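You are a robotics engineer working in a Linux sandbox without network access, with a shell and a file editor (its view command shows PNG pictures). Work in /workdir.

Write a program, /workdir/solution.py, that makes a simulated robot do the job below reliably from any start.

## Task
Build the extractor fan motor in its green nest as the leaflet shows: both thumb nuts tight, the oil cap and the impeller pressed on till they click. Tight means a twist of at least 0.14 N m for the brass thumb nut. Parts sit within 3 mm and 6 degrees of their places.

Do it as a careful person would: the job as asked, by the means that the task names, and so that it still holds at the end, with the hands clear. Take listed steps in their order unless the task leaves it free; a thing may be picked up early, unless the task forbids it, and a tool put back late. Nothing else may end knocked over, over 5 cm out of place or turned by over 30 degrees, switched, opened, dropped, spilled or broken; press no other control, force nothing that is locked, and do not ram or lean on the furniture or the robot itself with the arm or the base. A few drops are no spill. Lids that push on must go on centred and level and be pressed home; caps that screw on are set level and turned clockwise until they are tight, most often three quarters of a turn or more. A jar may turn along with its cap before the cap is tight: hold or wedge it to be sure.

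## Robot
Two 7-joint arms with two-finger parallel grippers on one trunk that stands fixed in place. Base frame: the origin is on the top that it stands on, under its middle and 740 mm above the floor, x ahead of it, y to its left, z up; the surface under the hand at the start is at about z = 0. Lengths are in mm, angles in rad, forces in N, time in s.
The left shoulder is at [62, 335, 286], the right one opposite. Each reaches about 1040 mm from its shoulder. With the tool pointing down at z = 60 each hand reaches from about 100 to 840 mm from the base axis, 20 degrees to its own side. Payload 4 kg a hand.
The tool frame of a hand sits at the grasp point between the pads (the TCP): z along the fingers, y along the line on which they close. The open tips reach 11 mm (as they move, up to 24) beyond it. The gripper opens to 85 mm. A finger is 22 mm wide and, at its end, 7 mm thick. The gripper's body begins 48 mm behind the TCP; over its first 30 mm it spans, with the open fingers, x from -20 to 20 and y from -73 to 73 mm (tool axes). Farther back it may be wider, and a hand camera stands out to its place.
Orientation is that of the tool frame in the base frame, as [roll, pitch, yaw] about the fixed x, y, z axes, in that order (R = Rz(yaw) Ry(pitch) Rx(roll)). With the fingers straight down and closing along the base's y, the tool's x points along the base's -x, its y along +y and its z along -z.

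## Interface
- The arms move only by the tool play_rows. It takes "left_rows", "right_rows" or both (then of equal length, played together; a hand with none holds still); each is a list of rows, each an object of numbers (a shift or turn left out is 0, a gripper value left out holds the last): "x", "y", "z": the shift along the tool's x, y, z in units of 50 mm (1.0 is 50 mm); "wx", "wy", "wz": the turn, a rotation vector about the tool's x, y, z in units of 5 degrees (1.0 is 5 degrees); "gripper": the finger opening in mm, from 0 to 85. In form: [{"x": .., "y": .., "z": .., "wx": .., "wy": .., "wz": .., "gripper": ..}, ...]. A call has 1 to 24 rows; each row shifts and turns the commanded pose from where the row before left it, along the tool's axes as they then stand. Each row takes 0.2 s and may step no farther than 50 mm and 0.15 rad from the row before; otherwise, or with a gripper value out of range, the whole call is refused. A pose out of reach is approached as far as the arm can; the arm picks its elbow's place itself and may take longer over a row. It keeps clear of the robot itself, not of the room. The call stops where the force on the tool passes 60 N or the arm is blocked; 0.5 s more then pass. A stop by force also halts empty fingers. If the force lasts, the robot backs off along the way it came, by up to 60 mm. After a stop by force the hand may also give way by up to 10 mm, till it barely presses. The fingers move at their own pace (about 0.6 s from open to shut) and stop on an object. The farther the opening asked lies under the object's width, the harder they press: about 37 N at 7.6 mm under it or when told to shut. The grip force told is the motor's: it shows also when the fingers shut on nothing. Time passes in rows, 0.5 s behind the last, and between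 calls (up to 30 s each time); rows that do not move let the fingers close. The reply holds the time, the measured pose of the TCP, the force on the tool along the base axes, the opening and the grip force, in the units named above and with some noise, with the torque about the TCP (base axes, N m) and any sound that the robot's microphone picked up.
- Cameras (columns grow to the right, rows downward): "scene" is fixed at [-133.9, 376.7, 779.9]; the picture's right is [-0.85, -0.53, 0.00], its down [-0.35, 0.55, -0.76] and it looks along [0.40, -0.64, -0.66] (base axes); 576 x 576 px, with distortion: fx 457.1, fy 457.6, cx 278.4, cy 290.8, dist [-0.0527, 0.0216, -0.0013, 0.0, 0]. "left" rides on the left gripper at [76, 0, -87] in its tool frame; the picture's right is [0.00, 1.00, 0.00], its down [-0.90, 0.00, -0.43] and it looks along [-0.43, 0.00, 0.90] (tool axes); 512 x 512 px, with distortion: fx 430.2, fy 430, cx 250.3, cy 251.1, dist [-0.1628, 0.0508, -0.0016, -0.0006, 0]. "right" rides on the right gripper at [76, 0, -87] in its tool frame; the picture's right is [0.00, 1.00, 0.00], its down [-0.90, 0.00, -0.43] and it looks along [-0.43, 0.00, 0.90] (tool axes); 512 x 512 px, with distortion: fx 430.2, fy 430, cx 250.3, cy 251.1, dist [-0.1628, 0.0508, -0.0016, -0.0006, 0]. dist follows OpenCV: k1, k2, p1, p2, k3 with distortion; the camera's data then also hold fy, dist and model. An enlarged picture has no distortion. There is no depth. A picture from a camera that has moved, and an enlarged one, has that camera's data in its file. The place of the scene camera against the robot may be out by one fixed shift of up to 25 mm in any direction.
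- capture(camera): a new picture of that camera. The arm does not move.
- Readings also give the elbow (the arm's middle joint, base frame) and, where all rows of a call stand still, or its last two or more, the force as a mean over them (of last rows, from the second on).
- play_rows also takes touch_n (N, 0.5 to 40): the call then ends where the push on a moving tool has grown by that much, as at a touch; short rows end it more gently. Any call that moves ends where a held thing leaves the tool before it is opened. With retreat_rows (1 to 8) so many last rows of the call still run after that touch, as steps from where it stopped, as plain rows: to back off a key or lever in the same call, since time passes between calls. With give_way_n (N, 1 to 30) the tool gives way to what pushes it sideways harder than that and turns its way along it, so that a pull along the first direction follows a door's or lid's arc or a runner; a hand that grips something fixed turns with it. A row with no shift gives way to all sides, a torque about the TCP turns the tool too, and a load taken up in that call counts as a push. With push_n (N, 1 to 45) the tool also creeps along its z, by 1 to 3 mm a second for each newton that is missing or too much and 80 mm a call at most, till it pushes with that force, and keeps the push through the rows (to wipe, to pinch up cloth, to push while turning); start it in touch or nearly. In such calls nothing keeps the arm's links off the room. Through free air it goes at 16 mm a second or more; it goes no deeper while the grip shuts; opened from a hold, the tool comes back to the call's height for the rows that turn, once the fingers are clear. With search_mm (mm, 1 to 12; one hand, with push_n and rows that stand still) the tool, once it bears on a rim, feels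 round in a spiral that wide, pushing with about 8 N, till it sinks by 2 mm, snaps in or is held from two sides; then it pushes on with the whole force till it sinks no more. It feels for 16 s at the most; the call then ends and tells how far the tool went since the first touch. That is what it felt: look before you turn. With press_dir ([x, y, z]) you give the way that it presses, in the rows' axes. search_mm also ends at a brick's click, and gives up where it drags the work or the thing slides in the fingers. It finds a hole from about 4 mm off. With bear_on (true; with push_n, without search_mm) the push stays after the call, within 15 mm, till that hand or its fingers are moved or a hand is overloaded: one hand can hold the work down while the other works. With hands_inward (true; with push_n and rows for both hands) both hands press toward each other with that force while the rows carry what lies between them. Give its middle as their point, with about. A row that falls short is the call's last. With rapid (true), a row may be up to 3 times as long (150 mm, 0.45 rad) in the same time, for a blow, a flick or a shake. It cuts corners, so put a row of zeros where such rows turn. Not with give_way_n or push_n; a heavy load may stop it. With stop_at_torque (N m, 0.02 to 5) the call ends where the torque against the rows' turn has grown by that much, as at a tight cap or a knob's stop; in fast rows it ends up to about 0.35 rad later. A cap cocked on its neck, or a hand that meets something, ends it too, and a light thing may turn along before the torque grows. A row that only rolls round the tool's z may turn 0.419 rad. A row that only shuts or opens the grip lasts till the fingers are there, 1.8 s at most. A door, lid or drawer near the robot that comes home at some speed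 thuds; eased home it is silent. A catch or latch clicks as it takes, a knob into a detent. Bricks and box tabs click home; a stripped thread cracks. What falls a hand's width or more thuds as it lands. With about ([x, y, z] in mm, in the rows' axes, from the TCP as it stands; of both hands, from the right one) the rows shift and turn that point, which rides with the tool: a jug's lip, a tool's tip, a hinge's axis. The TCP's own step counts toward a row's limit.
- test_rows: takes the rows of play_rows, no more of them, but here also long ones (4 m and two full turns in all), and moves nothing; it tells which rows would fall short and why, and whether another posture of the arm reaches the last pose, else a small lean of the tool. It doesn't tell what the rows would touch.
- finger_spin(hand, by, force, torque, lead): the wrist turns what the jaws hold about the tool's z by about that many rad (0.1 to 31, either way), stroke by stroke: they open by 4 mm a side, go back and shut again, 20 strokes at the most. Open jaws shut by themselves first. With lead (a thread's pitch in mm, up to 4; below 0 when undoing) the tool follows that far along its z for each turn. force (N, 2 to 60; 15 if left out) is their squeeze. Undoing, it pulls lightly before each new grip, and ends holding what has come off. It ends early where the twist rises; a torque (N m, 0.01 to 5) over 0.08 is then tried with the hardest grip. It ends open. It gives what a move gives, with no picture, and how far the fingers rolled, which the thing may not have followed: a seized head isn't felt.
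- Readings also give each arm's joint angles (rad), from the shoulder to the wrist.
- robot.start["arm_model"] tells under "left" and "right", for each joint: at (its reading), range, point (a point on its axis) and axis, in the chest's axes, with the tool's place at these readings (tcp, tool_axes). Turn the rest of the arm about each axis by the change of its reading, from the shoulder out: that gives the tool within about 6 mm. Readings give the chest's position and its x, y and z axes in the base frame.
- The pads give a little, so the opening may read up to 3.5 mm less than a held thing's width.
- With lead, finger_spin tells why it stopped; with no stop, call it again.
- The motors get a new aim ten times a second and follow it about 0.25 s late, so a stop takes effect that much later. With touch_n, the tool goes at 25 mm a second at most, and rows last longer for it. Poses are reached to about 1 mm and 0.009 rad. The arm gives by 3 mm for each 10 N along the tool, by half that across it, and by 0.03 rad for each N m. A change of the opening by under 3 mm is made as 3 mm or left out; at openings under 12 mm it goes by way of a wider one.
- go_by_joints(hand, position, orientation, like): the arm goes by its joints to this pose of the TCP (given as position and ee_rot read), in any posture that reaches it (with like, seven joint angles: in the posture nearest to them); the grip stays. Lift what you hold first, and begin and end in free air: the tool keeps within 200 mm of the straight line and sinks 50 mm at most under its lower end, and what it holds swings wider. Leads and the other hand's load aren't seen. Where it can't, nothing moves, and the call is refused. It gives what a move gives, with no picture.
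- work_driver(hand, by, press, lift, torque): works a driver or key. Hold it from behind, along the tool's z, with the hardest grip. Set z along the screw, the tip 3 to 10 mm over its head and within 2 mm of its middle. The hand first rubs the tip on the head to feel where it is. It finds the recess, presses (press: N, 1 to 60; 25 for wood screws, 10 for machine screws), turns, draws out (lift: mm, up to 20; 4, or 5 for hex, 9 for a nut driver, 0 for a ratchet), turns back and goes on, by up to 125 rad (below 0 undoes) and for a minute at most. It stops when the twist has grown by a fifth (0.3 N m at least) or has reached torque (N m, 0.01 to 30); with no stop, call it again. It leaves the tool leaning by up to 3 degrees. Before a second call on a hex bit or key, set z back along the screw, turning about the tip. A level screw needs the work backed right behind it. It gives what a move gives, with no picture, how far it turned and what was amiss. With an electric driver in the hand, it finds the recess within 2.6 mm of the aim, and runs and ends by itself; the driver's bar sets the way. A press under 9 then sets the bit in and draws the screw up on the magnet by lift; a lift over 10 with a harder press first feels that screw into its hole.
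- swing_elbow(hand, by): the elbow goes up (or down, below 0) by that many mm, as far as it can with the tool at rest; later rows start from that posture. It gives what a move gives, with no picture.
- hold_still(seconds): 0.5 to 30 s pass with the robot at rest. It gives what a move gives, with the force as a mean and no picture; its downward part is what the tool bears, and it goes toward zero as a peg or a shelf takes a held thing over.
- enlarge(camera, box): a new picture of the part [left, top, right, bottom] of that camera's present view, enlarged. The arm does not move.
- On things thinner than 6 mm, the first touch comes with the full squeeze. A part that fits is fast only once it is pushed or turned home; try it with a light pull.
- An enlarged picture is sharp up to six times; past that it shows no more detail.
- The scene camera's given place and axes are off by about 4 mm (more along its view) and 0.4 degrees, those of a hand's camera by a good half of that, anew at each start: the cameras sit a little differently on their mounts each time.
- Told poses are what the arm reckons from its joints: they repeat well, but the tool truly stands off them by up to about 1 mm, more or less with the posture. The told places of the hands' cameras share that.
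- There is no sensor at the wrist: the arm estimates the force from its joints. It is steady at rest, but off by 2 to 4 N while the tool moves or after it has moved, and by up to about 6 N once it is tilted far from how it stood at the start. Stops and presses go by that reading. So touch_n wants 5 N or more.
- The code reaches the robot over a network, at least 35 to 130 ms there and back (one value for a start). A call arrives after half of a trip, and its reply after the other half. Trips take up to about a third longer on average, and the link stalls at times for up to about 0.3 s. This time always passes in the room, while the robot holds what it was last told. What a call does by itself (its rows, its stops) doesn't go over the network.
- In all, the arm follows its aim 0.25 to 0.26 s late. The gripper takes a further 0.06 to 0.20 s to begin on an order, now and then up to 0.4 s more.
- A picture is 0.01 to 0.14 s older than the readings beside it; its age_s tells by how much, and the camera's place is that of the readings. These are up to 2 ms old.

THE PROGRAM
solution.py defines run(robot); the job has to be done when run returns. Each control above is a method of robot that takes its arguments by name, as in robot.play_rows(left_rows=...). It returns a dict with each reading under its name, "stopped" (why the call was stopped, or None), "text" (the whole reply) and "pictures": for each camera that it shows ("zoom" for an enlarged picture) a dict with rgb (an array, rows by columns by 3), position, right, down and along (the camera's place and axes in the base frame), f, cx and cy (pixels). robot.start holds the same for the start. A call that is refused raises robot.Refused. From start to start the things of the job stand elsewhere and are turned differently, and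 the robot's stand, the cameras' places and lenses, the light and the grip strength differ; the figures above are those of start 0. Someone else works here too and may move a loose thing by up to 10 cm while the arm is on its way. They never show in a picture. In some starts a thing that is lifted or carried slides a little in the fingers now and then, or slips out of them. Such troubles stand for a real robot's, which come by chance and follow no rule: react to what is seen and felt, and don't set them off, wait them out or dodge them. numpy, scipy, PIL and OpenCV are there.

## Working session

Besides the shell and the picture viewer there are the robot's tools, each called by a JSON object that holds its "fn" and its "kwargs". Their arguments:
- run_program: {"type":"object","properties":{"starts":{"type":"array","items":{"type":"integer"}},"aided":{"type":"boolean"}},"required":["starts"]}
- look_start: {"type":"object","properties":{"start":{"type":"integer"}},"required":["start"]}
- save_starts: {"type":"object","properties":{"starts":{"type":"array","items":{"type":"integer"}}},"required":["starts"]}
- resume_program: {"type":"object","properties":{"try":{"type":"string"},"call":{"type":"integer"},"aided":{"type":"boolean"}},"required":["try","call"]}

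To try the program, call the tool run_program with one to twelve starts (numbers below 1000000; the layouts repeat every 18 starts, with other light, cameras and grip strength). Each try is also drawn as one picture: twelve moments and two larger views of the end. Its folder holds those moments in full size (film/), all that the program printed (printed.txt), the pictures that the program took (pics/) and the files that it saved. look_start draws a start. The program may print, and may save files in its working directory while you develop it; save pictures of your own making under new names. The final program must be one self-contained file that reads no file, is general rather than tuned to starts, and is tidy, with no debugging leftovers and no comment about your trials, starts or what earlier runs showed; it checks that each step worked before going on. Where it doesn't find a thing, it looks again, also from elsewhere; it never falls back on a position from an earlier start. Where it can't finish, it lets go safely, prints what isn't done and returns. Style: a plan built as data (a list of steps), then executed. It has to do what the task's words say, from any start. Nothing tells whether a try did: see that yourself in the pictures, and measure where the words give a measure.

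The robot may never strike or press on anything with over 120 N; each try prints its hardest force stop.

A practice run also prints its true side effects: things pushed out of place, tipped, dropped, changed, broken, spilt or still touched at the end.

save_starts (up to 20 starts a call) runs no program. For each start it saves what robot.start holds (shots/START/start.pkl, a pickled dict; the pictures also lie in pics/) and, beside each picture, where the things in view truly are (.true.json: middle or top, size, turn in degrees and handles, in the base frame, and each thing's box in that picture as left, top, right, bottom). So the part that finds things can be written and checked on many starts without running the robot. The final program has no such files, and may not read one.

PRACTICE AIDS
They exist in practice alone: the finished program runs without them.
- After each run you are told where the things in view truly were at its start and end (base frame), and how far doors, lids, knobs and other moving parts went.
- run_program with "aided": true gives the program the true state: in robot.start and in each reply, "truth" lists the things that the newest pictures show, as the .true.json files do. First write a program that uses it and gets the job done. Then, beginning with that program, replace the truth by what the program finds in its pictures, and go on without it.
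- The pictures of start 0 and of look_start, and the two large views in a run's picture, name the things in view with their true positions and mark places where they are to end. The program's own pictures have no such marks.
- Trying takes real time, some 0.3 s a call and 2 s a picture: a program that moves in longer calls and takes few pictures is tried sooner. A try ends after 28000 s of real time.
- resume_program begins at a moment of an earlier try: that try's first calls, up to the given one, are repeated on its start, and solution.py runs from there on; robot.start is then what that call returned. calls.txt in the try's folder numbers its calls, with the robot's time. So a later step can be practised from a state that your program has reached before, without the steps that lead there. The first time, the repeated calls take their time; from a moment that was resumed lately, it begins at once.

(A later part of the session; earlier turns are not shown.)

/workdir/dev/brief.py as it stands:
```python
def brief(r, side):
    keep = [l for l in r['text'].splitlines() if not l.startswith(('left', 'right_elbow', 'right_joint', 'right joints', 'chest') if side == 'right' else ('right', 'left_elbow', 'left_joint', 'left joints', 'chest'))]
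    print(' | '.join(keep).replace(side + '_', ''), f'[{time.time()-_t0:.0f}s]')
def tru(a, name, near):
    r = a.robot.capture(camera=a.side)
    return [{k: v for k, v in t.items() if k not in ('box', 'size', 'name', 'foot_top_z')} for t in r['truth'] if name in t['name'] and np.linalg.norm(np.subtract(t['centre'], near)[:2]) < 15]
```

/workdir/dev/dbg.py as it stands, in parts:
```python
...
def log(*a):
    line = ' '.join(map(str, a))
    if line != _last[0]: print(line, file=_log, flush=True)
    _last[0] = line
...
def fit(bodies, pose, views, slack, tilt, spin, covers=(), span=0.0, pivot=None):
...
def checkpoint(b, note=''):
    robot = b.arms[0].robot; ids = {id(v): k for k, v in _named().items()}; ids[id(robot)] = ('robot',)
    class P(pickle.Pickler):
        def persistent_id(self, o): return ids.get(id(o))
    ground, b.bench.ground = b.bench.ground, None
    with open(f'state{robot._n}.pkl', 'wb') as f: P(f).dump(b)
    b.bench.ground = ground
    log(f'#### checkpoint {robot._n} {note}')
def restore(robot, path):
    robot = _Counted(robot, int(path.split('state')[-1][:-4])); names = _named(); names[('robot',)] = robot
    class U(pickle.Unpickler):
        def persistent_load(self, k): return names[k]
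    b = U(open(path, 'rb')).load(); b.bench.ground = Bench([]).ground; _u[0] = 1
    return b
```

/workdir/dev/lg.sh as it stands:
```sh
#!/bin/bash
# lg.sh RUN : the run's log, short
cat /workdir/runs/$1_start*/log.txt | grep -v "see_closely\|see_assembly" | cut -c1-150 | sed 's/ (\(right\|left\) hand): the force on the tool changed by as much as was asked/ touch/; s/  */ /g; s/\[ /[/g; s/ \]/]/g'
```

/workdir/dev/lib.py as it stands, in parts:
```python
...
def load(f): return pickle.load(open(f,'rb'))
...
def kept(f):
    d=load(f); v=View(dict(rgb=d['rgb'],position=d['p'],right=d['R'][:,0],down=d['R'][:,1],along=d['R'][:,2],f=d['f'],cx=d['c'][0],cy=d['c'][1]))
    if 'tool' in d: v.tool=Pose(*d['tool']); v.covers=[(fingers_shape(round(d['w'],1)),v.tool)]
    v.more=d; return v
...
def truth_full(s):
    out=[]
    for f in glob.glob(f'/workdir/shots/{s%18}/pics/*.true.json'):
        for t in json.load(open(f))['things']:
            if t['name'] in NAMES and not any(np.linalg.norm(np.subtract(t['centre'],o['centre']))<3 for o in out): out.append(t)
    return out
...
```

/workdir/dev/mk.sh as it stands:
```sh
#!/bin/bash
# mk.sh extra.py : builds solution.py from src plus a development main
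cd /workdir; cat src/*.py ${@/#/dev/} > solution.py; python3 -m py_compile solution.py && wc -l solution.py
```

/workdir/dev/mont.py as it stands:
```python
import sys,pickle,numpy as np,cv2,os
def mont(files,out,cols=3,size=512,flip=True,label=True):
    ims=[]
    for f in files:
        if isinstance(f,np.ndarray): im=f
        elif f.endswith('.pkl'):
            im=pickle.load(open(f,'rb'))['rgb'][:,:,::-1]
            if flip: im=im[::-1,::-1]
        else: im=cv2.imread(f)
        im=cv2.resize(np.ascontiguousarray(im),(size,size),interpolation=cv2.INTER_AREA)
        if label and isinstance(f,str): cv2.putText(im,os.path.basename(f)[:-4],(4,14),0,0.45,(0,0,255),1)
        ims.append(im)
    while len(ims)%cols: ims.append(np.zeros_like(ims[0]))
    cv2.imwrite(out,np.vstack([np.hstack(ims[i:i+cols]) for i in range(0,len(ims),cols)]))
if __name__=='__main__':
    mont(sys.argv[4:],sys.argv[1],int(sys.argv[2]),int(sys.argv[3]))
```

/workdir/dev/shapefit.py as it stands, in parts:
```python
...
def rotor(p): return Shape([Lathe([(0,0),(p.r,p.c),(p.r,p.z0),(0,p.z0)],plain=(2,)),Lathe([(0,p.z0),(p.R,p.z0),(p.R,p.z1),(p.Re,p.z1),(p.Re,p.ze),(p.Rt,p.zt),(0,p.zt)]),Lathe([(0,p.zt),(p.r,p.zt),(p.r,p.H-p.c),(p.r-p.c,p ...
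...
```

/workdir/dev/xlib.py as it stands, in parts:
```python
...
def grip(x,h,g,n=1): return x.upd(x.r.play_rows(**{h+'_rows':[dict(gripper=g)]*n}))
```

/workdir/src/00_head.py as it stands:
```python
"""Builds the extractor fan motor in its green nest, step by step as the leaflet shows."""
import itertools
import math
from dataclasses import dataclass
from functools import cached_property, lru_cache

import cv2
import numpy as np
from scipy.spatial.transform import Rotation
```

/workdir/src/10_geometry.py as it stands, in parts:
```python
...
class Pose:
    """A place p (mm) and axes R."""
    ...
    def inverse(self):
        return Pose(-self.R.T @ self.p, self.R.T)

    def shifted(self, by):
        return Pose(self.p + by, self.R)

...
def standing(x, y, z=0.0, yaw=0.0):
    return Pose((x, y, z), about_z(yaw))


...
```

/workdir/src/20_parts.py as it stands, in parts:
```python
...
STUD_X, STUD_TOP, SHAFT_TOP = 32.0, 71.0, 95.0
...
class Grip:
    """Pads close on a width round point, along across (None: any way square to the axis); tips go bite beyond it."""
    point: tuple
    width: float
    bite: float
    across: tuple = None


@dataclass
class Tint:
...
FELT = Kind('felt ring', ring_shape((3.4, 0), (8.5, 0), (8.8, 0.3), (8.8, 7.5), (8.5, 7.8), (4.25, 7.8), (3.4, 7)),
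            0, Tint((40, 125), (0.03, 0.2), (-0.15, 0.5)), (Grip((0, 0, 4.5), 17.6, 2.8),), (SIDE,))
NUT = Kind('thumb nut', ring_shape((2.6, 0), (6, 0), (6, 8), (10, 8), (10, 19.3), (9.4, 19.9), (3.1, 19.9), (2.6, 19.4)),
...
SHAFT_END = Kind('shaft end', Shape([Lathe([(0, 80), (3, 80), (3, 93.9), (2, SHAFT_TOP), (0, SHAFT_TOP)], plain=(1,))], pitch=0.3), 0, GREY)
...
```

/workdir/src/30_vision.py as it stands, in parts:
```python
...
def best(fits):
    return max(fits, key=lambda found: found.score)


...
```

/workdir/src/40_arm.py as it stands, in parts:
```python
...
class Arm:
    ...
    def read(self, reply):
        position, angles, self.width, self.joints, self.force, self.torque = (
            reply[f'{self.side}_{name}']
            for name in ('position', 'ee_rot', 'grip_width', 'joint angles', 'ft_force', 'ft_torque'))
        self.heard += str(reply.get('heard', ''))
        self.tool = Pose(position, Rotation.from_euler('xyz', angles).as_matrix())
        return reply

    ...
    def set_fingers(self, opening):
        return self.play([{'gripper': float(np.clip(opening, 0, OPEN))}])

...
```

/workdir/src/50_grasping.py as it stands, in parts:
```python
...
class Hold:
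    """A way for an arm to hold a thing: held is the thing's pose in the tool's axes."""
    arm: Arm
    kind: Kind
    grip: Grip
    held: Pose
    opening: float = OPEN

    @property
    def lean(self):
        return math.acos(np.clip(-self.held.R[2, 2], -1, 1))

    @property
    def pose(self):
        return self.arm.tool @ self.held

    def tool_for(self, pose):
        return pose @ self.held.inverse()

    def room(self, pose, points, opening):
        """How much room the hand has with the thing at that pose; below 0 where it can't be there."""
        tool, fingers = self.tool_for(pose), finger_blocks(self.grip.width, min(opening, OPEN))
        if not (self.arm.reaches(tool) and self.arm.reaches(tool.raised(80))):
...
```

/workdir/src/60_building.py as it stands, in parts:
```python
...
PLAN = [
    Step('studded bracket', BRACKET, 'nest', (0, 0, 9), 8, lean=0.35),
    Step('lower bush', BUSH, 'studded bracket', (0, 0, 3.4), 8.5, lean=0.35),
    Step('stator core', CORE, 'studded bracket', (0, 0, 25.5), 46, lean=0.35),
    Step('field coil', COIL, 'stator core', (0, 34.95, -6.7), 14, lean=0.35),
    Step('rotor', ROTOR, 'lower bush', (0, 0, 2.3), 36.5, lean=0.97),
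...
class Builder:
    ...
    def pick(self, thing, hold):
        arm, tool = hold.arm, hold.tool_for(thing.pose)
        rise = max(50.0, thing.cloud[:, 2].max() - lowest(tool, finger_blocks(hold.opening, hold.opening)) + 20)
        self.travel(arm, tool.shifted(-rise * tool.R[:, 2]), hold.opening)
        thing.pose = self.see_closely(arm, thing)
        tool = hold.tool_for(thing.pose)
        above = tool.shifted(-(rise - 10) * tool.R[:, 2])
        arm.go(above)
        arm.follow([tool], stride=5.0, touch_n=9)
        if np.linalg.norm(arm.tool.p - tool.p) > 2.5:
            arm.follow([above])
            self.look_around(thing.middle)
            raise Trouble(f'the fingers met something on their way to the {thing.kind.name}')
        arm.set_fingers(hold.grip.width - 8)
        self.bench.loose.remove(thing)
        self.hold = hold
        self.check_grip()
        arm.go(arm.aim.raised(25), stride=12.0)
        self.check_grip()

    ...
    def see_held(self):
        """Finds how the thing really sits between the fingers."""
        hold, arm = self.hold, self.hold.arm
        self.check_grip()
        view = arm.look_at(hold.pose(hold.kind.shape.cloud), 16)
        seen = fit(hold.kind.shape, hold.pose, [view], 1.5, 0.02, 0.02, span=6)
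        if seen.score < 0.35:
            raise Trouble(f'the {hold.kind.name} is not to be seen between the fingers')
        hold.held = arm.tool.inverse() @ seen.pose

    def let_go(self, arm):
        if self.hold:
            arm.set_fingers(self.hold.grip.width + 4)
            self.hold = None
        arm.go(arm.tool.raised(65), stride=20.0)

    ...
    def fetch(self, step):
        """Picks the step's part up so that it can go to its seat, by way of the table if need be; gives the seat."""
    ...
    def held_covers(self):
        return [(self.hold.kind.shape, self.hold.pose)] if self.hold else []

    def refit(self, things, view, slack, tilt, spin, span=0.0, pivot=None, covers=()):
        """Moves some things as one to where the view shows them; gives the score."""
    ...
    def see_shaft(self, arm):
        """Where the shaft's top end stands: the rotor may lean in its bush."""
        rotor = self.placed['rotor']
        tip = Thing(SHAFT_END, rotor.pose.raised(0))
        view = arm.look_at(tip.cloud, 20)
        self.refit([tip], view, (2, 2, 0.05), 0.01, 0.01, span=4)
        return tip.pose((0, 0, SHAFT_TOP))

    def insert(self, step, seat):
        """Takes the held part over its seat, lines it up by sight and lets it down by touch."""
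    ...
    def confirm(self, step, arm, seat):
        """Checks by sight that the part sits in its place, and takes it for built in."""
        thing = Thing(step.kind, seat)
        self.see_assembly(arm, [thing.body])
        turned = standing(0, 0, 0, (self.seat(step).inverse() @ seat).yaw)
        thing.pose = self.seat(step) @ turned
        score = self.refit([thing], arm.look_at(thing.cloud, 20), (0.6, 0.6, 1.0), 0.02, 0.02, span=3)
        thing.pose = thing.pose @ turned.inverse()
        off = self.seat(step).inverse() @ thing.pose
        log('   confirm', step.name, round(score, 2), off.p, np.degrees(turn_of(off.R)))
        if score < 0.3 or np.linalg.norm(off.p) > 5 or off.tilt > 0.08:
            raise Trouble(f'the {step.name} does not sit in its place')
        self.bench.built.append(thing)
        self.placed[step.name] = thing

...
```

```bash
cd /workdir && ls runs; ls runs/024_start14 | head -80; dev/lg.sh 024; cat dev/shapefit.py; ls start0/pics pics | head -30
```

```text
002_start0
003_start0
004_start0
005_start0
006_start0
007_start0
008_start0
009_start0
009_start5
010_start1
010_start10
010_start11
010_start12
010_start13
010_start14
010_start16
010_start3
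010_start5
010_start6
010_start8
010_start9
011_start2
012_start17
013_start17
014_start35
015_start14
016_start14
017_start14
018_start14
019_start14
020_start14
021_start14
022_start14
023_start14
024_start14
calls.txt
film
film.png
fit001.jpg
fit001.pkl
fit002.jpg
fit002.pkl
fit003.jpg
fit003.pkl
fit004.jpg
fit004.pkl
fit005.jpg
fit005.pkl
fit006.jpg
fit006.pkl
fit007.jpg
fit007.pkl
fit008.jpg
fit008.pkl
fit009.jpg
fit009.pkl
fit010.jpg
fit010.pkl
fit011.jpg
fit011.pkl
fit012.jpg
fit012.pkl
fit013.jpg
fit013.pkl
fit014.jpg
fit014.pkl
fit015.jpg
fit015.pkl
fit016.jpg
fit016.pkl
fit017.jpg
fit017.pkl
fit018.jpg
fit018.pkl
fit019.jpg
fit019.pkl
fit020.jpg
fit020.pkl
fit021.jpg
fit021.pkl
fit022.jpg
fit022.pkl
fit023.jpg
fit023.pkl
fit024.jpg
fit024.pkl
fit025.jpg
fit025.pkl
fit026.jpg
fit026.pkl
fit027.jpg
fit027.pkl
fit028.jpg
fit028.pkl
fit029.jpg
fit029.pkl
fit030.jpg
fit030.pkl
fit031.jpg
fit031.pkl
fit032.jpg
fit032.pkl
fit033.jpg
fit033.pkl
fit034.jpg
fit034.pkl
fit035.jpg
fit035.pkl
log.txt
pics
printed.txt
solution.py
state281.pkl
state306.pkl
state336.pkl
confirm second thumb nut [391s]
 fit003 confirm thumb nut score 0.46 moved [-1.18 0.3 2.61] turned [-1.29 -1.19 0.02] at [374.79 -171.32 74.23]
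 confirm second thumb nut 0.46 [-0.08 -0.97 2.62] [1.18 -1.3 0.02]
#### checkpoint 281 upper bush
pick bronze bush at [293. -136. 8.] tilt 0 right lean 0 w 17.9 open 29.9 [396s]
insert upper bush [407s]
 fit006 see_held bronze bush score 0.72 moved [0.42 -1.29 0.56] turned [0.13 1.15 0.] at [376.1 -204.56 135.75]
 fit009 see_shaft shaft end score 0.00 moved [0. 0. 0.] turned [-0. 0. -0.] at [376.96 -203.6 17.1]
 fit010 see_held bronze bush score 0.72 moved [-0.39 -0.46 -0.06] turned [-0.12 -0.08 -0.] at [377.6 -203.07 120.91]
 hover [-0.39 0.32 3.21]
 t=535.1 row 21 touch
 gap [0.24 0.61 0.21] [0.1, -2.7, -1.0]
confirm upper bush [435s]
 fit015 confirm bronze bush score 0.84 moved [0.03 0.51 0.72] turned [-0.55 -0.22 0.] at [376.7 -203.02 71.63]
 confirm upper bush 0.84 [-0.43 0.07 0.72] [0.22 -0.56 0.]
#### checkpoint 306 felt ring
pick felt ring at [509. -261. 4.] tilt 0 right lean 0 w 17.6 open 29.6 [439s]
insert felt ring [449s]
 fit018 see_held felt ring score 0.44 moved [-2.22 0.38 -3.41] turned [0.95 1.13 -0.] at [374.76 -202.8 132.76]
 fit021 see_shaft shaft end score 0.00 moved [0. 0. 0.] turned [0. 0. 0.] at [377.65 -204.44 17.56]
 fit022 see_held felt ring score 0.49 moved [-1.1 -0.17 -1.42] turned [-0.79 1.35 0.] at [377.38 -203.83 119.4]
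 hover [0.21 0.31 2.36]
 t=560.3 row 6 touch
 gap [1.5 -0.05 20.96] [0.3, -0.7, -0.2]
 gap [3.09 0.64 19.95] [0.8, -0.2, 10.0]
 gap [2.89 2.87 18.46] [1.5, -2.5, 5.4]
 t=581.3 row 5 touch
 gap [2.12 1.18 17.85] [0.6, -0.7, -1.2]
 gap [3.61 1.58 16.64] [0.5, -0.9, 9.8]
 t=591.1 row 6 (right hand): it sank and bears again, or is held from two sides
 gap [6.82 4.14 -5.97] [-0.3, -1.0, -0.4]
confirm felt ring [578s]
 fit027 confirm felt ring score 0.79 moved [0.04 -1.27 -4.71] turned [-0.02 -0.18 0.04] at [378.2 -204.5 84.34]
 confirm felt ring 0.79 [1.27 0.05 -4.71] [0.18 -0.02 0.04]
#### checkpoint 336 oil cap
pick oil cap at [348. -369. 8.] tilt 0 right lean 0 w 24.8 open 36.8 [582s]
insert oil cap [589s]
 fit030 see_held oil cap score 0.77 moved [0.72 -0.52 -0.45] turned [-0.47 -0. 0.03] at [378.88 -204.1 135.73]
 fit033 see_shaft shaft end score 0.00 moved [0. 0. 0.] turned [0. -0. -0.] at [374.93 -202.66 19.51]
 fit034 see_held oil cap score 0.75 moved [-0.27 0.58 0.04] turned [0.08 -0.01 0.02] at [375.44 -201.5 120.77]
import sys,pickle,json
exec(open('/workdir/src/00_head.py').read()+open('/workdir/src/10_geometry.py').read())
def hexa(x,y,r,a0=0): return [(x+r*math.cos(a0+k*math.pi/3),y+r*math.sin(a0+k*math.pi/3)) for k in range(6)]
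class P(dict):
    __getattr__=dict.__getitem__
M={}
def model(**d):
    def f(fn): M[fn.__name__]=(fn,P(d)); return fn
    return f
@model(X=65,Y0=-30,Y1=60,H=8,f=1.0,px=31.5,py=36,pr=6,ph=32,pc=1,wi=9.6,wo=14.6,xi=40.6,xo=45.6,xs=22,wh=14,bx=56,by0=-21,by1=51,br=4.5,bh=10)
def nest(p):
    s=[box(-p.X,p.X,p.Y0,p.Y1,0.5,p.H-p.f,False)]
    for k in(-1,1):
        s.append(Lathe([(0,p.H),(p.pr,p.H),(p.pr,p.ph-p.pc),(p.pr-p.pc,p.ph),(0,p.ph)],k*p.px,p.py))
        s.append(Prism([(k*x,y) for x,y in[(p.xs,-p.wo),(p.xo,-p.wo),(p.xo,p.wo),(p.xs,p.wo),(p.xs,p.wi),(p.xi,p.wi),(p.xi,-p.wi),(p.xs,-p.wi)]],p.H,p.wh))
        for y in(p.by0,p.by1): s.append(Prism(hexa(k*p.bx,y,p.br,math.pi/6*HEX),p.H,p.bh))
    return Shape(s,pitch=1.5)
HEX=1
@model(X=40,Y=9,H=7,g=9.5,h0=3,R=8.8,Rh=11,ri=6.2,rc=7.2,sx=32,cr=7,ch=24,cc=1.,sr=2.5,sh=71,st=1.6,sc=1.5)
def bracket(p):
    s=[box(-p.X,p.X,-p.Y,p.Y,0,p.h0),Lathe([(p.ri,p.h0),(p.R,p.h0),(p.R,p.Rh),(p.rc,p.Rh),(p.ri,p.Rh-p.rc+p.ri)])]
    for k in(-1,1):
        s.append(box(k*p.g,k*p.X,-p.Y,p.Y,p.h0,p.H))
        s.append(Lathe([(0,p.H),(p.cr,p.H),(p.cr,p.ch-p.cc),(p.cr-p.cc,p.ch),(0,p.ch)],k*p.sx))
        s.append(Lathe([(0,p.ch),(p.sr,p.ch),(p.sr,p.sh-p.sc),(p.st,p.sh),(0,p.sh)],k*p.sx))
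    return Shape(s)
@model(X=39,Y0=-20,Y1=45,c=2.5,H=16,ux=20,uy=20,R=15,hx=32,hr=2.9,s0=30,s1=40,sx=27,sz=4)
def core(p):
    half=[(p.X-p.c,p.Y0),(p.X,p.Y0+p.c),(p.X,p.Y1-p.c),(p.X-p.c,p.Y1),(p.ux,p.Y1)]
    top=mirrored(half+[(p.ux,p.s1),(p.sx,p.s1),(p.sx,p.s0),(p.ux,p.s0),(p.ux,p.uy)])
    cyl=lambda r,x:Lathe([(0,-.3),(r,-.3),(r,0),(r,p.H),(r,p.H+.3),(0,p.H+.3)],x,plain=(1,4))
    return Shape([Prism(top,0,p.H)],[cyl(p.R,0),cyl(p.hr,p.hx),cyl(p.hr,-p.hx)],pitch=1.5)
@model(R=8.5,H=17,c=.4,r=5.6,h=8,b=3.1,bc=4.3,bz=1.2,c0=.8)
def bush(p): return Shape([Lathe([(p.b,0),(p.r-p.c0,0),(p.r,p.c0),(p.r,p.h),(p.R,p.h),(p.R,p.H-p.c),(p.R-p.c,p.H),(p.bc,p.H),(p.b,p.H-p.bz)],plain=(0,))],pitch=.6)
@model(R=5.7,H=10,c=.4,b=3.2,bc=4,bz=.8,z0=.3)
def spacer(p): return Shape([Lathe([(p.b,0),(p.R,p.z0),(p.R,p.H-p.c),(p.R-p.c,p.H),(p.bc,p.H),(p.b,p.H-p.bz)],plain=(0,))],pitch=.6)
@model(R=8.5,H=8,c=.4,b=3.3,bc=4.1,bz=.8,z0=.3)
def felt(p): return Shape([Lathe([(p.b,0),(p.R,p.z0),(p.R,p.H-p.c),(p.R-p.c,p.H),(p.bc,p.H),(p.b,p.H-p.bz)],plain=(0,))],pitch=.6)
@model(R=9.4,H=20,c=.6,Rt=8.6,r=5.5,h=8,b=2.6,bc=3,bz=.4,z0=.3)
def nut(p): return Shape([Lathe([(p.b,0),(p.r,p.z0),(p.r,p.h),(p.R,p.h),(p.R,p.H-p.c),(p.Rt,p.H),(p.bc,p.H),(p.b,p.H-p.bz)],plain=(0,4+1))],pitch=.6)
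@model(R=12,H=19,c=.4,b=3.6,bc=3.9,bz=.3,z0=.2)
def cap(p): return Shape([Lathe([(p.b,0),(p.R,p.z0),(p.R,p.H-p.c),(p.R-p.c,p.H),(p.bc,p.H),(p.b,p.H-p.bz)],plain=(0,))],pitch=.6)
@model(r=3,c=.8,z0=18,z1=34,R=13.7,Re=12.8,ze=35.5,Rt=11.3,zt=37,H=95)
def rotor(p): return Shape([Lathe([(0,0),(p.r,p.c),(p.r,p.z0),(0,p.z0)],plain=(2,)),Lathe([(0,p.z0),(p.R,p.z0),(p.R,p.z1),(p.Re,p.z1),(p.Re,p.ze),(p.Rt,p.zt),(0,p.zt)]),Lathe([(0,p.zt),(p.r,p.zt),(p.r,p.H-p.c),(p.r-p.c,p.H),(0,p.H)])])
@model(sx=32,r=7.5,h=22,b=2.9,R=11.5,z0=17,z1=27,B=6.2,Bc=7.2,w=6,a0=16,a1=22)
def bridge(p):
    s=[Lathe([(p.B,p.z0),(p.R,p.z0),(p.R,p.z1),(p.Bc,p.z1),(p.B,p.z1-p.Bc+p.B)])]
    for k in(-1,1):
        s.append(Lathe([(p.b,0),(p.r,0),(p.r,p.h),(p.b,p.h)],k*p.sx))
        s.append(box(k*9,k*28,-p.w,p.w,p.a0,p.a1,False))
    return Shape(s)
@model(xi=17.5,xo=19,w=14,H=34,bx=26.5,bw=4.5,b0=11,b1=23,ww=12,w0=3,w1=31,ty=24,t0=15,t1=19,wx=17)
def coil(p):
    s=[box(-p.wx,p.wx,-p.ww,p.ww,p.w0,p.w1)]
    for k in(-1,1):
        s+=[box(k*p.xi,k*p.xo,-p.w,p.w,0,p.H),box(k*p.xo,k*p.bx,-p.bw,p.bw,p.b0,p.b1),box(k*18,k*18.6,p.w,p.ty,p.t0,p.t1)]
    return Shape(s[1:],cores=s[:1])
BL=[(7.5,-3,3),(20,-9,3),(32,-13.5,3),(39,-12,3),(43,-7,4),(43.5,0,6),(43,7,8),(39,12,10),(32,13.5,11),(20,9,11),(7.5,3,11)]
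@model(R=8.5,H=24,c=1.2,g=13,**{f'{a}{i}':v for i,b in enumerate(BL) for a,v in zip('xyz',b)})
def imp(p):
    b=np.array([[p[f'{a}{i}'] for a in 'xyz'] for i in range(len(BL))])
    lines=[(b[i]@about_z(k*2*math.pi/5).T,b[i+1]@about_z(k*2*math.pi/5).T) for k in range(5) for i in range(len(b)-1)]
    return Shape([Lathe([(0,0),(p.R,0),(p.R,p.g),(p.R,p.H-p.c),(p.R-p.c,p.H),(0,p.H)])],lines=lines)

class V:
    def __init__(s,f,hand):
        d=pickle.load(open(f,'rb')); s.name=f; s.hand=hand
        A=np.column_stack([d['right'],d['down'],d['along']]); u,_,vt=np.linalg.svd(A)
        s.told=Pose(d['position'],u@vt); s.f=d['f']; s.c=np.array([d['cx'],d['cy']]); s.rgb=d['rgb']
        s.img=cv2.GaussianBlur(np.log(d['rgb'].astype(np.float32)+20),(0,0),0.8)
    def proj(s,cam,Pw):
        q=(Pw-cam.p)@cam.R
        return s.c+s.f*q[:,:2]/q[:,2:]
def dpose(v): return Pose(v[:3],turn(np.array(v[3:])/100))
def match(v,cam,pts,tan,rng):
    uv=v.proj(cam,pts); t=v.proj(cam,pts+tan*.1)-uv; L=np.linalg.norm(t,axis=1); t=unit(t); n=np.column_stack([-t[:,1],t[:,0]])
    s=np.arange(-int(rng*2.5+2),int(rng*2.5+2)+1,1.0)
    prof=0
    for k in(-2,0,2):
        g=(uv[:,None]+s[None,:,None]*n[:,None]+k*t[:,None]).astype(np.float32)
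        prof=prof+cv2.remap(v.img,g[...,0],g[...,1],cv2.INTER_LINEAR,borderMode=cv2.BORDER_REPLICATE)/3
    g=np.linalg.norm(prof[:,2:]-prof[:,:-2],axis=2); s=s[1:-1]
    a,b,c=g[:,:-2],g[:,1:-1],g[:,2:]; pk=(b>a)&(b>=c)
    pos=s[1:-1]+np.where(pk,0.5*(a-c)/np.where(pk,a-2*b+c,1),0)
    w=pk*(b**2/(b**2+.06**2))*np.exp(-pos**2/2/rng**2)
    off=(w*pos).sum(1)/(w.sum(1)+1e-9); conf=w.sum(1)/(w.sum(1)+.3)
    conf*=((uv>4)&(uv<507)).all(1)
    return uv+off[:,None]*n,n,conf
def overlay(v,cam,pts,z=1):
    im=cv2.resize(np.ascontiguousarray(v.rgb[:,:,::-1]),None,fx=z,fy=z,interpolation=cv2.INTER_CUBIC)
    for u in (v.proj(cam,pts)+.5)*z-.5:
        i,j=int(round(u[0])),int(round(u[1]))
        if 0<=i<im.shape[1]-1 and 0<=j<im.shape[0]-1: im[j:j+2,i:i+2]=(255,0,255)
    return im[::-1,::-1]
def bundle(objs,HE,fit_he,ranges,fit_shape=True,sv=(.35,.05)):
    """objs: name -> dict(views, pose[x,y,yaw,z], dv[list of 6]); HE: hand->6"""
    for rng in ranges:
        idx={}; x0=[]; sig=[]; mu=[]
        def add(key,val,s,m=None):
            idx[key]=np.arange(len(x0),len(x0)+len(val)); x0.extend(val); sig.extend(s); mu.extend(val if m is None else m)
        for h in HE: add(h,HE[h],[2,2,2,.4,.4,.4] if fit_he else[1e-4]*6,[0]*6 if fit_he else None)
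        for nme,o in objs.items():
            add((nme,'p'),o['pose'],[o.get('sxy',10)]*2+[1,o.get('sz',.1)],list(o.get('xy',o['pose'][:2]))+[o['pose'][2],o.get('z0',0)])
            add((nme,'s'),list(o['par'].values()),[.3 if fit_shape and k not in o.get('fix',()) else 1e-4 for k in o['par']])
            for k in range(len(o['views'])): add((nme,k),o['dv'][k],[sv[0]]*3+[sv[1]]*3,[0]*6)
        x0=np.array(x0,float); sig=np.array(sig); mu=np.array(mu,float)
        H=np.diag(1/sig**2); g=(mu-x0)/sig**2
        for nme,o in objs.items():
            fn=M[nme.split('_')[0]][0]; sh=fn(o['par']); keys=list(o['par'])
            alts=[fn(P({**o['par'],k:o['par'][k]+1e-5})) for k in keys] if fit_shape else []
            o['ims']=[];o['rms']=[]
            for k,v in enumerate(o['views']):
                def frames(x):
                    pp=x[idx[nme,'p']]
                    return standing(pp[0],pp[1],pp[3],pp[2]).inverse()@v.told@dpose(x[idx[v.hand]])@dpose(x[idx[nme,k]])
                cam=frames(x0); S=sh.samples(cam.p); vis=~sh.hides(S[:,:3],cam.p)&~sh.holds(S[:,:3])
                tgt,n,conf=match(v,cam,S[vis,:3],S[vis,3:],rng)
                res=lambda cam,S:((v.proj(cam,S[vis,:3])-tgt)*n).sum(1)
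                r0=res(cam,S); J=np.zeros((len(r0),len(x0)))
                for i in np.concatenate([idx[v.hand],idx[nme,'p'],idx[nme,k]]):
                    x=x0.copy(); x[i]+=1e-5; J[:,i]=(res(frames(x),S)-r0)/1e-5
                for i,a in zip(idx[nme,'s'],alts):
                    S2=a.samples(cam.p)
                    if S2.shape==S.shape: J[:,i]=(res(cam,S2)-r0)/1e-5
                w=conf/max(rng,1.5)**2/2
                H+=J.T@(J*w[:,None]); g-=J.T@(w*r0)
                o['ims'].append((v,cam,S[vis,:3])); o['rms'].append((round(float(np.sqrt((conf*r0**2).sum()/conf.sum())),2),round(float(conf.mean()),2)))
        x=x0+np.linalg.solve(H,g)
        for h in HE: HE[h]=list(x[idx[h]])
        for nme,o in objs.items():
            o['pose']=list(x[idx[nme,'p']]); o['par']=P(zip(o['par'],x[idx[nme,'s']]))
            o['dv']=[list(x[idx[nme,k]]) for k in range(len(o['views']))]
def obj(name,run,hand,pose,ks=(0,1,2),**kw):
    import os
    vs=[V(f'/workdir/runs/{run}/{name}{k}.pkl',hand) for k in ks if os.path.exists(f'/workdir/runs/{run}/{name}{k}.pkl')]
    return dict(views=vs,pose=[pose[0],pose[1],math.radians(pose[2]),0],dv=[[0]*6 for v in vs],par=P(M[name.split('_')[0]][1]),**kw)
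def report(objs):
    for n,o in objs.items(): print(n,np.round(o['pose'],2),o['rms'],'\n   ',' '.join(f'{k}={v:.2f}' for k,v in o['par'].items()))
def draw(objs,names,out,cols=3,size=512):
    from mont import mont
    mont([overlay(*a) for n in names for a in objs[n]['ims']],out,cols,size)
pics:

start0/pics:
000_left.json
000_left.png
000_right.json
000_right.png
000_scene.json
000_scene.png
```

View /workdir/start0/pics/000_scene.png

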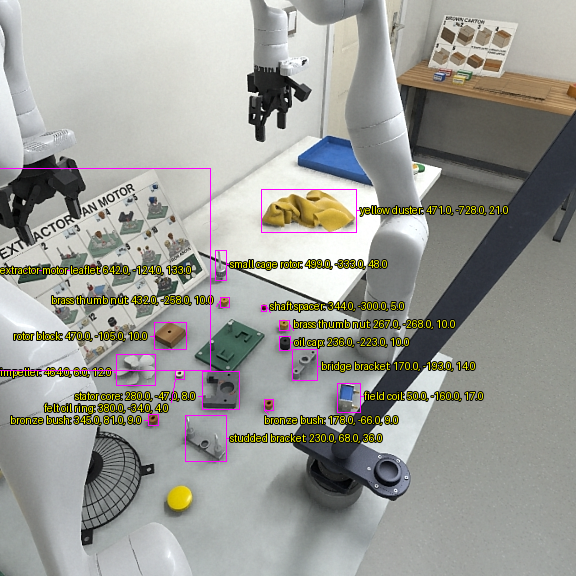

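```bash
cd /workdir && python3 dev/mont.py tmp/m.png 3 500 runs/024_start14/fit0{03,15,18,22,29,30,32,34,35}.jpg; ls runs/00[2-8]_start0 | head -120 | tr '\n' ' '
```

```text
runs/002_start0: calls.txt film film.png leaf.pkl pics printed.txt solution.py  runs/003_start0: calls.txt film film.png leaf.pkl p00.pkl p01.pkl p02.pkl p03.pkl p04.pkl p10.pkl p11.pkl p12.pkl p13.pkl p14.pkl p20.pkl p21.pkl p22.pkl p23.pkl p24.pkl pics printed.txt solution.py  runs/004_start0: bracket0.pkl bracket1.pkl bracket2.pkl bridge0.pkl bridge1.pkl bridge2.pkl bush0.pkl bush1.pkl bush2.pkl calls.txt core0.pkl core1.pkl core2.pkl film film.png nest0.pkl nest1.pkl nest2.pkl pics printed.txt rotor0.pkl rotor1.pkl rotor2.pkl solution.py spacer0.pkl spacer1.pkl spacer2.pkl  runs/005_start0: bridge0.pkl bridge1.pkl bridge2.pkl bush0.pkl bush1.pkl bush2.pkl calls.txt cap0.pkl cap1.pkl cap2.pkl coil1.pkl coil2.pkl felt0.pkl felt1.pkl felt2.pkl film film.png imp0.pkl imp1.pkl imp2.pkl nut0.pkl nut1.pkl nut2.pkl pics printed.txt rotor0.pkl rotor1.pkl rotor2.pkl solution.py spacer0.pkl spacer1.pkl  runs/006_start0: calls.txt film film.png own0.pkl own12.pkl own24.pkl own40.pkl own60.pkl own85.pkl pics printed.txt side0.pkl side12.pkl side24.pkl side40.pkl side60.pkl side85.pkl solution.py turn0.pkl  runs/007_start0: bracket10.pkl bracket11.pkl bracket12.pkl 
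```

View /workdir/tmp/m.png

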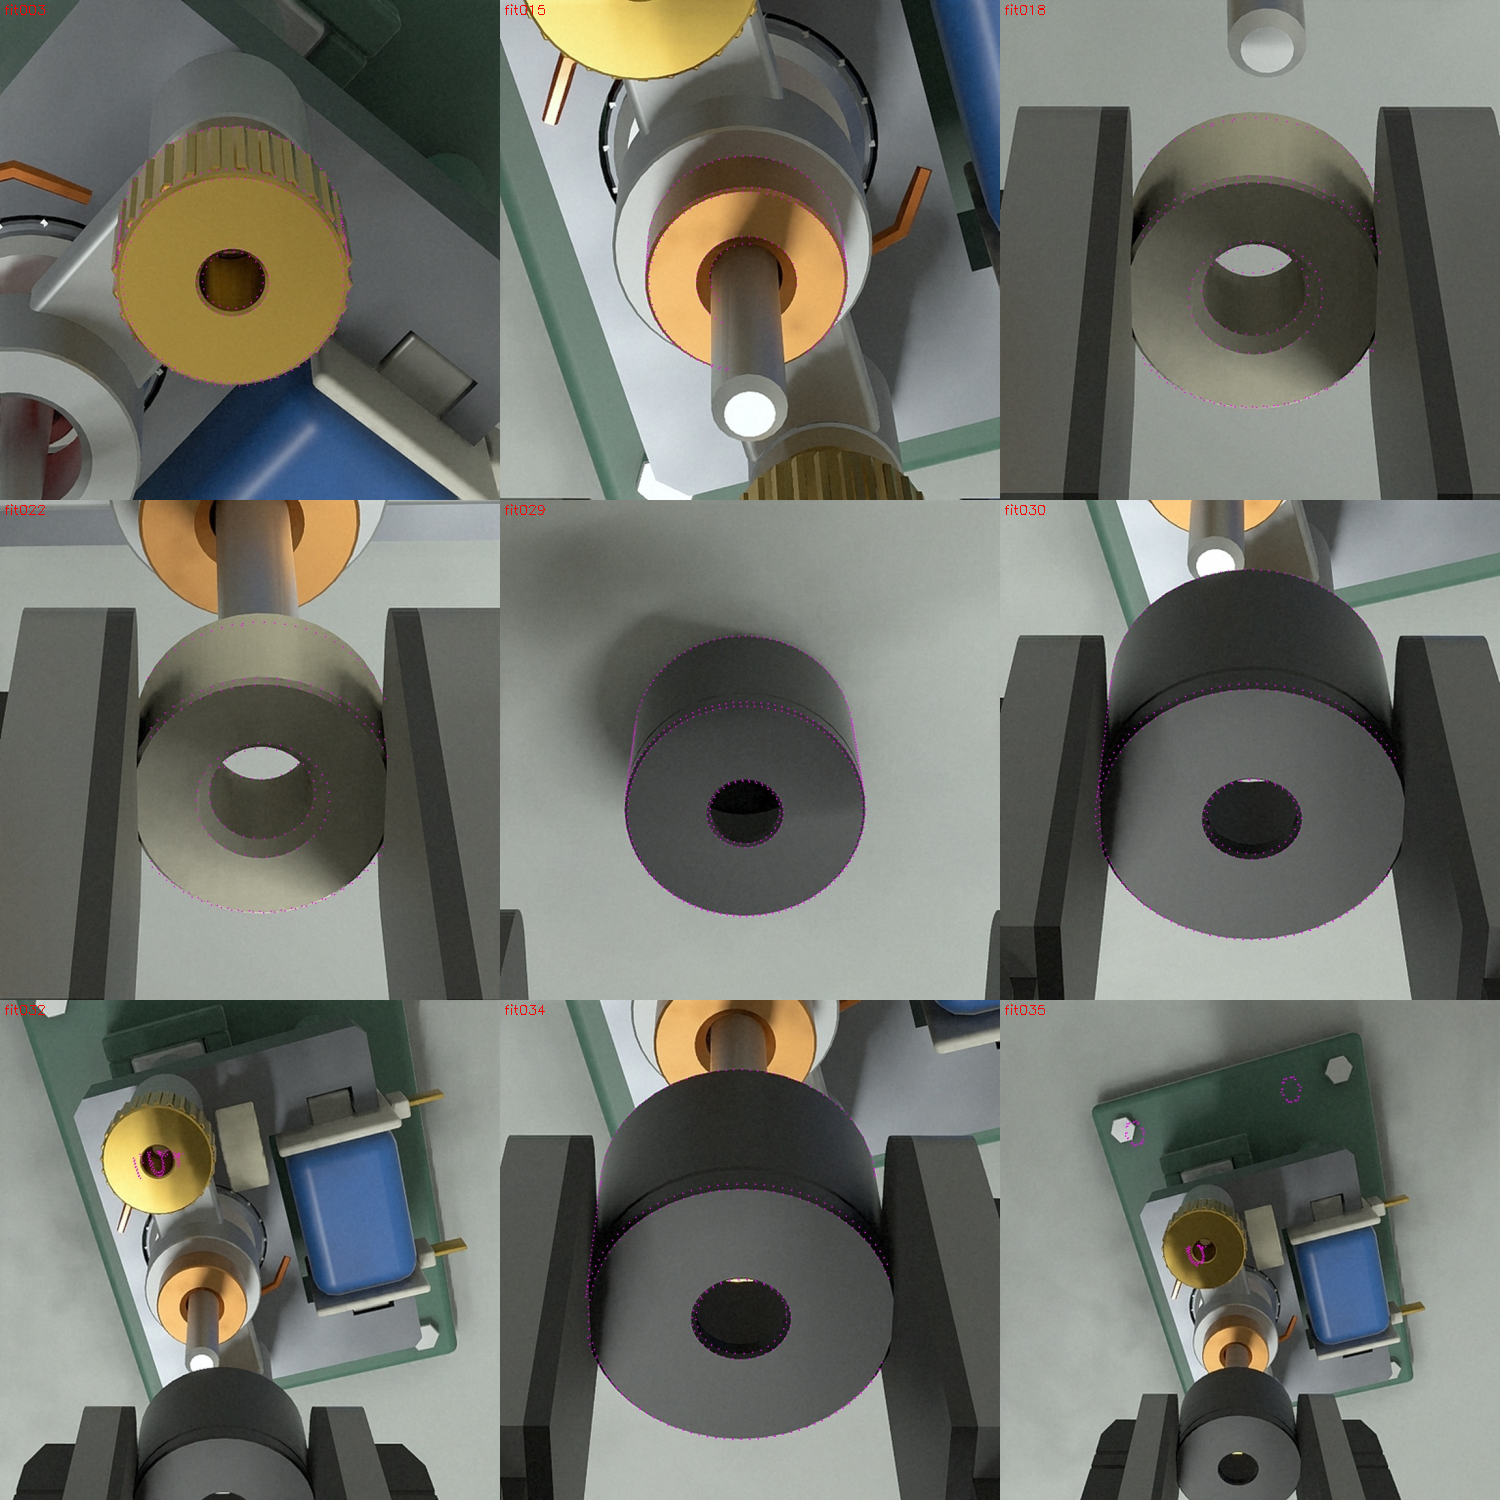

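```bash
cd /workdir && cat > dev/t18.py <<'E'
from lib import *
for f in sorted(glob.glob('/workdir/runs/024_start14/fit*.pkl')):
    d=load(f)
    if len(d['bodies'])>1: print(f[-10:], np.linalg.svd(d['start'][1])[1]-1, '%.2e'%(np.linalg.det(d['start'][1])-1), '%.2e'%(np.linalg.det(d['bodies'][1][2])-1))
seen={}
for s in range(18):
    for t in truth_full(s): seen.setdefault(t['name'],t)
for k,t in seen.items(): print(k,{a:b for a,b in t.items() if a not in('box','name')})
E
cd dev && python3 t18.py
```

```text
fit001.pkl [-0. -0. -0.] -2.04e-05 -8.45e-04
fit002.pkl [-0. -0. -0.] -8.65e-04 -1.73e-03
fit007.pkl [-0. -0. -0.] -6.13e-05 -2.66e-03
fit008.pkl [-0. -0. -0.] -2.72e-03 -5.43e-03
fit011.pkl [-0. -0. -0.] -1.84e-04 -8.31e-03
fit012.pkl [-0.   -0.   -0.01] -8.49e-03 -1.69e-02
fit013.pkl [-0. -0. -0.] -5.52e-04 -2.58e-02
fit014.pkl [-0.   -0.   -0.02] -2.63e-02 -5.20e-02
fit019.pkl [-0. -0. -0.] -1.66e-03 -7.85e-02
fit020.pkl [-0.01 -0.01 -0.06] -8.00e-02 -1.54e-01
fit023.pkl [-0. -0. -0.] -4.96e-03 -2.25e-01
fit024.pkl [-0.03 -0.03 -0.18] -2.29e-01 -4.06e-01
fit025.pkl [-0.   -0.   -0.01] -1.48e-02 -2.40e-01
fit026.pkl [-0.03 -0.03 -0.2 ] -2.52e-01 -4.40e-01
fit031.pkl [-0.   -0.   -0.03] -4.37e-02 -2.84e-01
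fit032.pkl [-0.04 -0.04 -0.26] -3.16e-01 -5.32e-01
fit035.pkl [-0.01 -0.01 -0.1 ] -1.26e-01 -4.02e-01
studded bracket {'centre': [230.0, 68.0, 36.0], 'size': [80.0, 18.0, 71.0], 'yaw': 180.0, 'tilt': 0, 'foot_top_z': [0.0, 71.0]}
bronze bush {'centre': [345.0, 81.0, 9.0], 'size': [17.0, 17.0, 17.0], 'yaw': 72.0, 'tilt': 0, 'foot_top_z': [0.0, 17.0]}
stator core {'centre': [280.0, -47.0, 8.0], 'size': [78.0, 65.0, 16.0], 'yaw': -59.0, 'tilt': 0, 'foot_top_z': [0.0, 16.0]}
field coil {'centre': [50.0, -160.0, 17.0], 'size': [53.0, 38.0, 34.0], 'yaw': 110.0, 'tilt': 0, 'foot_top_z': [0.0, 34.0]}
small cage rotor {'centre': [499.0, -333.0, 48.0], 'size': [28.0, 28.0, 95.0], 'yaw': -114.0, 'tilt': 0, 'foot_top_z': [0.0, 95.0]}
shaft spacer {'centre': [344.0, -300.0, 5.0], 'size': [11.0, 11.0, 10.0], 'yaw': 107.0, 'tilt': 0, 'foot_top_z': [0.0, 10.0]}
bridge bracket {'centre': [170.0, -193.0, 14.0], 'size': [79.0, 23.0, 27.0], 'yaw': 86.0, 'tilt': 0, 'foot_top_z': [0.0, 27.0]}
felt oil ring {'centre': [380.0, -34.0, 4.0], 'size': [17.0, 17.0, 8.0], 'yaw': 169.0, 'tilt': 0, 'foot_top_z': [0.0, 8.0]}
brass thumb nut {'centre': [267.0, -268.0, 10.0], 'size': [19.0, 19.0, 20.0], 'yaw': 167.0, 'tilt': 0, 'foot_top_z': [0.0, 20.0]}
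oil cap {'centre': [236.0, -223.0, 10.0], 'size': [24.0, 24.0, 19.0], 'yaw': -115.0, 'tilt': 0, 'foot_top_z': [0.0, 19.0]}
impeller {'centre': [464.0, 6.0, 12.0], 'size': [81.0, 84.0, 24.0], 'yaw': -167.0, 'tilt': 0, 'foot_top_z': [0.0, 24.0]}
rotor block {'centre': [470.0, -105.0, 10.0], 'size': [50.0, 50.0, 20.0], 'yaw': -90.0, 'tilt': 0, 'foot_top_z': [0.0, 20.0]}
```

```bash
cd /workdir && python3 - <<'E'
import re
p='src/10_geometry.py'; s=open(p).read()
s=s.replace("""        return Pose(-self.R.T @ self.p, self.R.T)
""","""        back = np.linalg.inv(self.R)
        return Pose(-back @ self.p, back)
""")
open(p,'w').write(s)
E
cat > dev/t19.py <<'E'
from lib import *
for n in (17,18,22):
    v=kept(f'/workdir/runs/024_start14/fit{n:03d}.pkl'); d=v.more
    P=Pose(*d['end']); u,_,w=np.linalg.svd(P.R); P.R=u@w
    print(n,d['w'],'start',d['start'][0])
    for sx,sy in [(1,1),(1,.96),(1,.92),(1,.88),(1,.84),(1.02,.92),(1.02,.88),(1.04,.88),(1.04,.92),(1.06,.88)]:
        H=v.tool.R.T@P.R; A=Pose(R=H.T@np.diag([sx,sy,1])@H)
        r=best(fit([(FELT.shape,A)],P.shifted(-v.camera.R[:,2]*dz),[v],3,0.02,0.02,span=4) for dz in (0,3,6))
        print('  ',sx,sy,round(r.score,2),r.pose.p,v.tool.inverse()(r.pose.p))
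        if n==17: break
E
cd dev && python3 t19.py
```

```text
17 30.0 start [ 508.98 -259.54    1.45]
   1 1 0.73 [ 509.08 -259.54    1.62] [ 1.19 -2.4  74.67]
18 16.1 start [ 377.05 -203.24  136.17]
   1 1 0.5 [ 373.44 -202.91  131.22] [-3.59 -0.36 30.89]
   1 0.96 0.55 [ 376.46 -202.74  134.9 ] [-0.59 -0.5  27.2 ]
   1 0.92 0.62 [ 377.38 -202.86  136.13] [ 0.33 -0.38 25.97]
   1 0.88 0.51 [ 378.27 -202.81  137.34] [ 1.22 -0.42 24.76]
   1 0.84 0.37 [ 377.97 -202.43  136.96] [ 0.92 -0.8  25.14]
   1.02 0.92 0.59 [ 376.73 -202.88  135.17] [-0.31 -0.37 26.93]
   1.02 0.88 0.45 [ 377.41 -202.77  136.1 ] [ 0.37 -0.47 26.  ]
   1.04 0.88 0.42 [ 376.56 -202.81  134.86] [-0.48 -0.44 27.24]
   1.04 0.92 0.55 [ 375.96 -202.85  134.04] [-1.09 -0.4  28.06]
   1.06 0.88 0.38 [ 375.82 -202.9   133.76] [-1.22 -0.35 28.34]
22 16.1 start [ 378.57 -203.6   120.82]
   1 1 0.5 [ 377.03 -203.85  118.95] [-3.87 -0.25 31.18]
   1 0.96 0.57 [ 377.82 -203.87  120.08] [-3.05 -0.21 30.07]
   1 0.92 0.63 [ 381.1  -203.69  124.23] [ 0.3  -0.31 25.97]
   1 0.88 0.51 [ 382.03 -203.62  125.55] [ 1.26 -0.36 24.67]
   1 0.84 0.37 [ 381.48 -203.26  124.83] [ 0.7  -0.73 25.38]
   1.02 0.92 0.6 [ 380.54 -203.74  123.36] [-0.27 -0.28 26.83]
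   1.02 0.88 0.44 [ 380.95 -203.55  123.98] [ 0.15 -0.45 26.22]
   1.04 0.88 0.41 [ 380.6  -203.62  123.34] [-0.22 -0.4  26.86]
   1.04 0.92 0.56 [ 379.9  -203.74  122.37] [-0.93 -0.3  27.81]
   1.06 0.88 0.37 [ 379.93 -203.71  122.3 ] [-0.9  -0.32 27.89]
```

```bash
cd /workdir && python3 - <<'E'
def sub(p,a,b):
    s=open(p).read(); assert a in s,(p,a); open(p,'w').write(s.replace(a,b,1))
sub('src/20_parts.py',"""    across: tuple = None

""","""    across: tuple = None
    soft: bool = False

""")
sub('src/20_parts.py',"Grip((0, 0, 4.5), 17.6, 2.8)","Grip((0, 0, 4.5), 17.6, 2.8, soft=True)")
sub('src/50_grasping.py',"""    def tool_for(self, pose):""","""    @property
    def squashed(self):
        \"\"\"The thing's shape and its distortion: a soft thing is only as wide as the gap between the pads.\"\"\"
        share = min(1.0, (self.arm.width + 0.1) / self.grip.width) if self.grip.soft else 1.0
        return self.kind.shape, Pose(R=self.held.R.T @ np.diag([1, share, 1]) @ self.held.R)

    def tool_for(self, pose):""")
p='src/60_building.py'
sub(p,"arm.set_fingers(hold.grip.width - 8)","arm.set_fingers(hold.grip.width - (3 if hold.grip.soft else 8))")
sub(p,"seen = fit(hold.kind.shape, hold.pose, [view], 1.5, 0.02, 0.02, span=6)","seen = fit([hold.squashed], hold.pose, [view], 1.5, 0.02, 0.02, span=6)")
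sub(p,"""        self.refit([tip], view, (2, 2, 0.05), 0.01, 0.01, span=4)
        return tip.pose((0, 0, SHAFT_TOP))""","""        seen = fit(SHAFT_END.shape, rotor.pose, [view], (2, 2, 0.05), 0.01, 0.01, self.held_covers(), span=4)
        return (seen.pose if seen.score > 0.4 else rotor.pose)((0, 0, SHAFT_TOP))""")
sub(p,"np.linalg.norm(off.p) > 5","np.linalg.norm(off.p) > 3")
E
cat > dev/e9.py <<'E'
def run(robot):
    b = restore(robot, '/workdir/runs/024_start14/state306.pkl')
    print([k for k in robot.start])
    n = b.bench.nest; n.pose = standing(*n.pose.p, n.pose.yaw)
    for step in PLAN[:10]: b.placed[step.name].pose = b.seat(step)
    for step in PLAN[10:]:
        checkpoint(b, step.name)
        seat = b.insert(step, b.fetch(step))
        arm = b.hold.arm
        log('width', arm.width, arm.heard)
        if step.finish != 'set':
            checkpoint(b, 'before ' + step.finish); getattr(b, step.finish)(step, seat)
        b.let_go(arm); b.confirm(step, arm, seat)
    checkpoint(b, 'end')
E
dev/mk.sh dbg.py brief.py e9.py
```

```text
1680 solution.py
```

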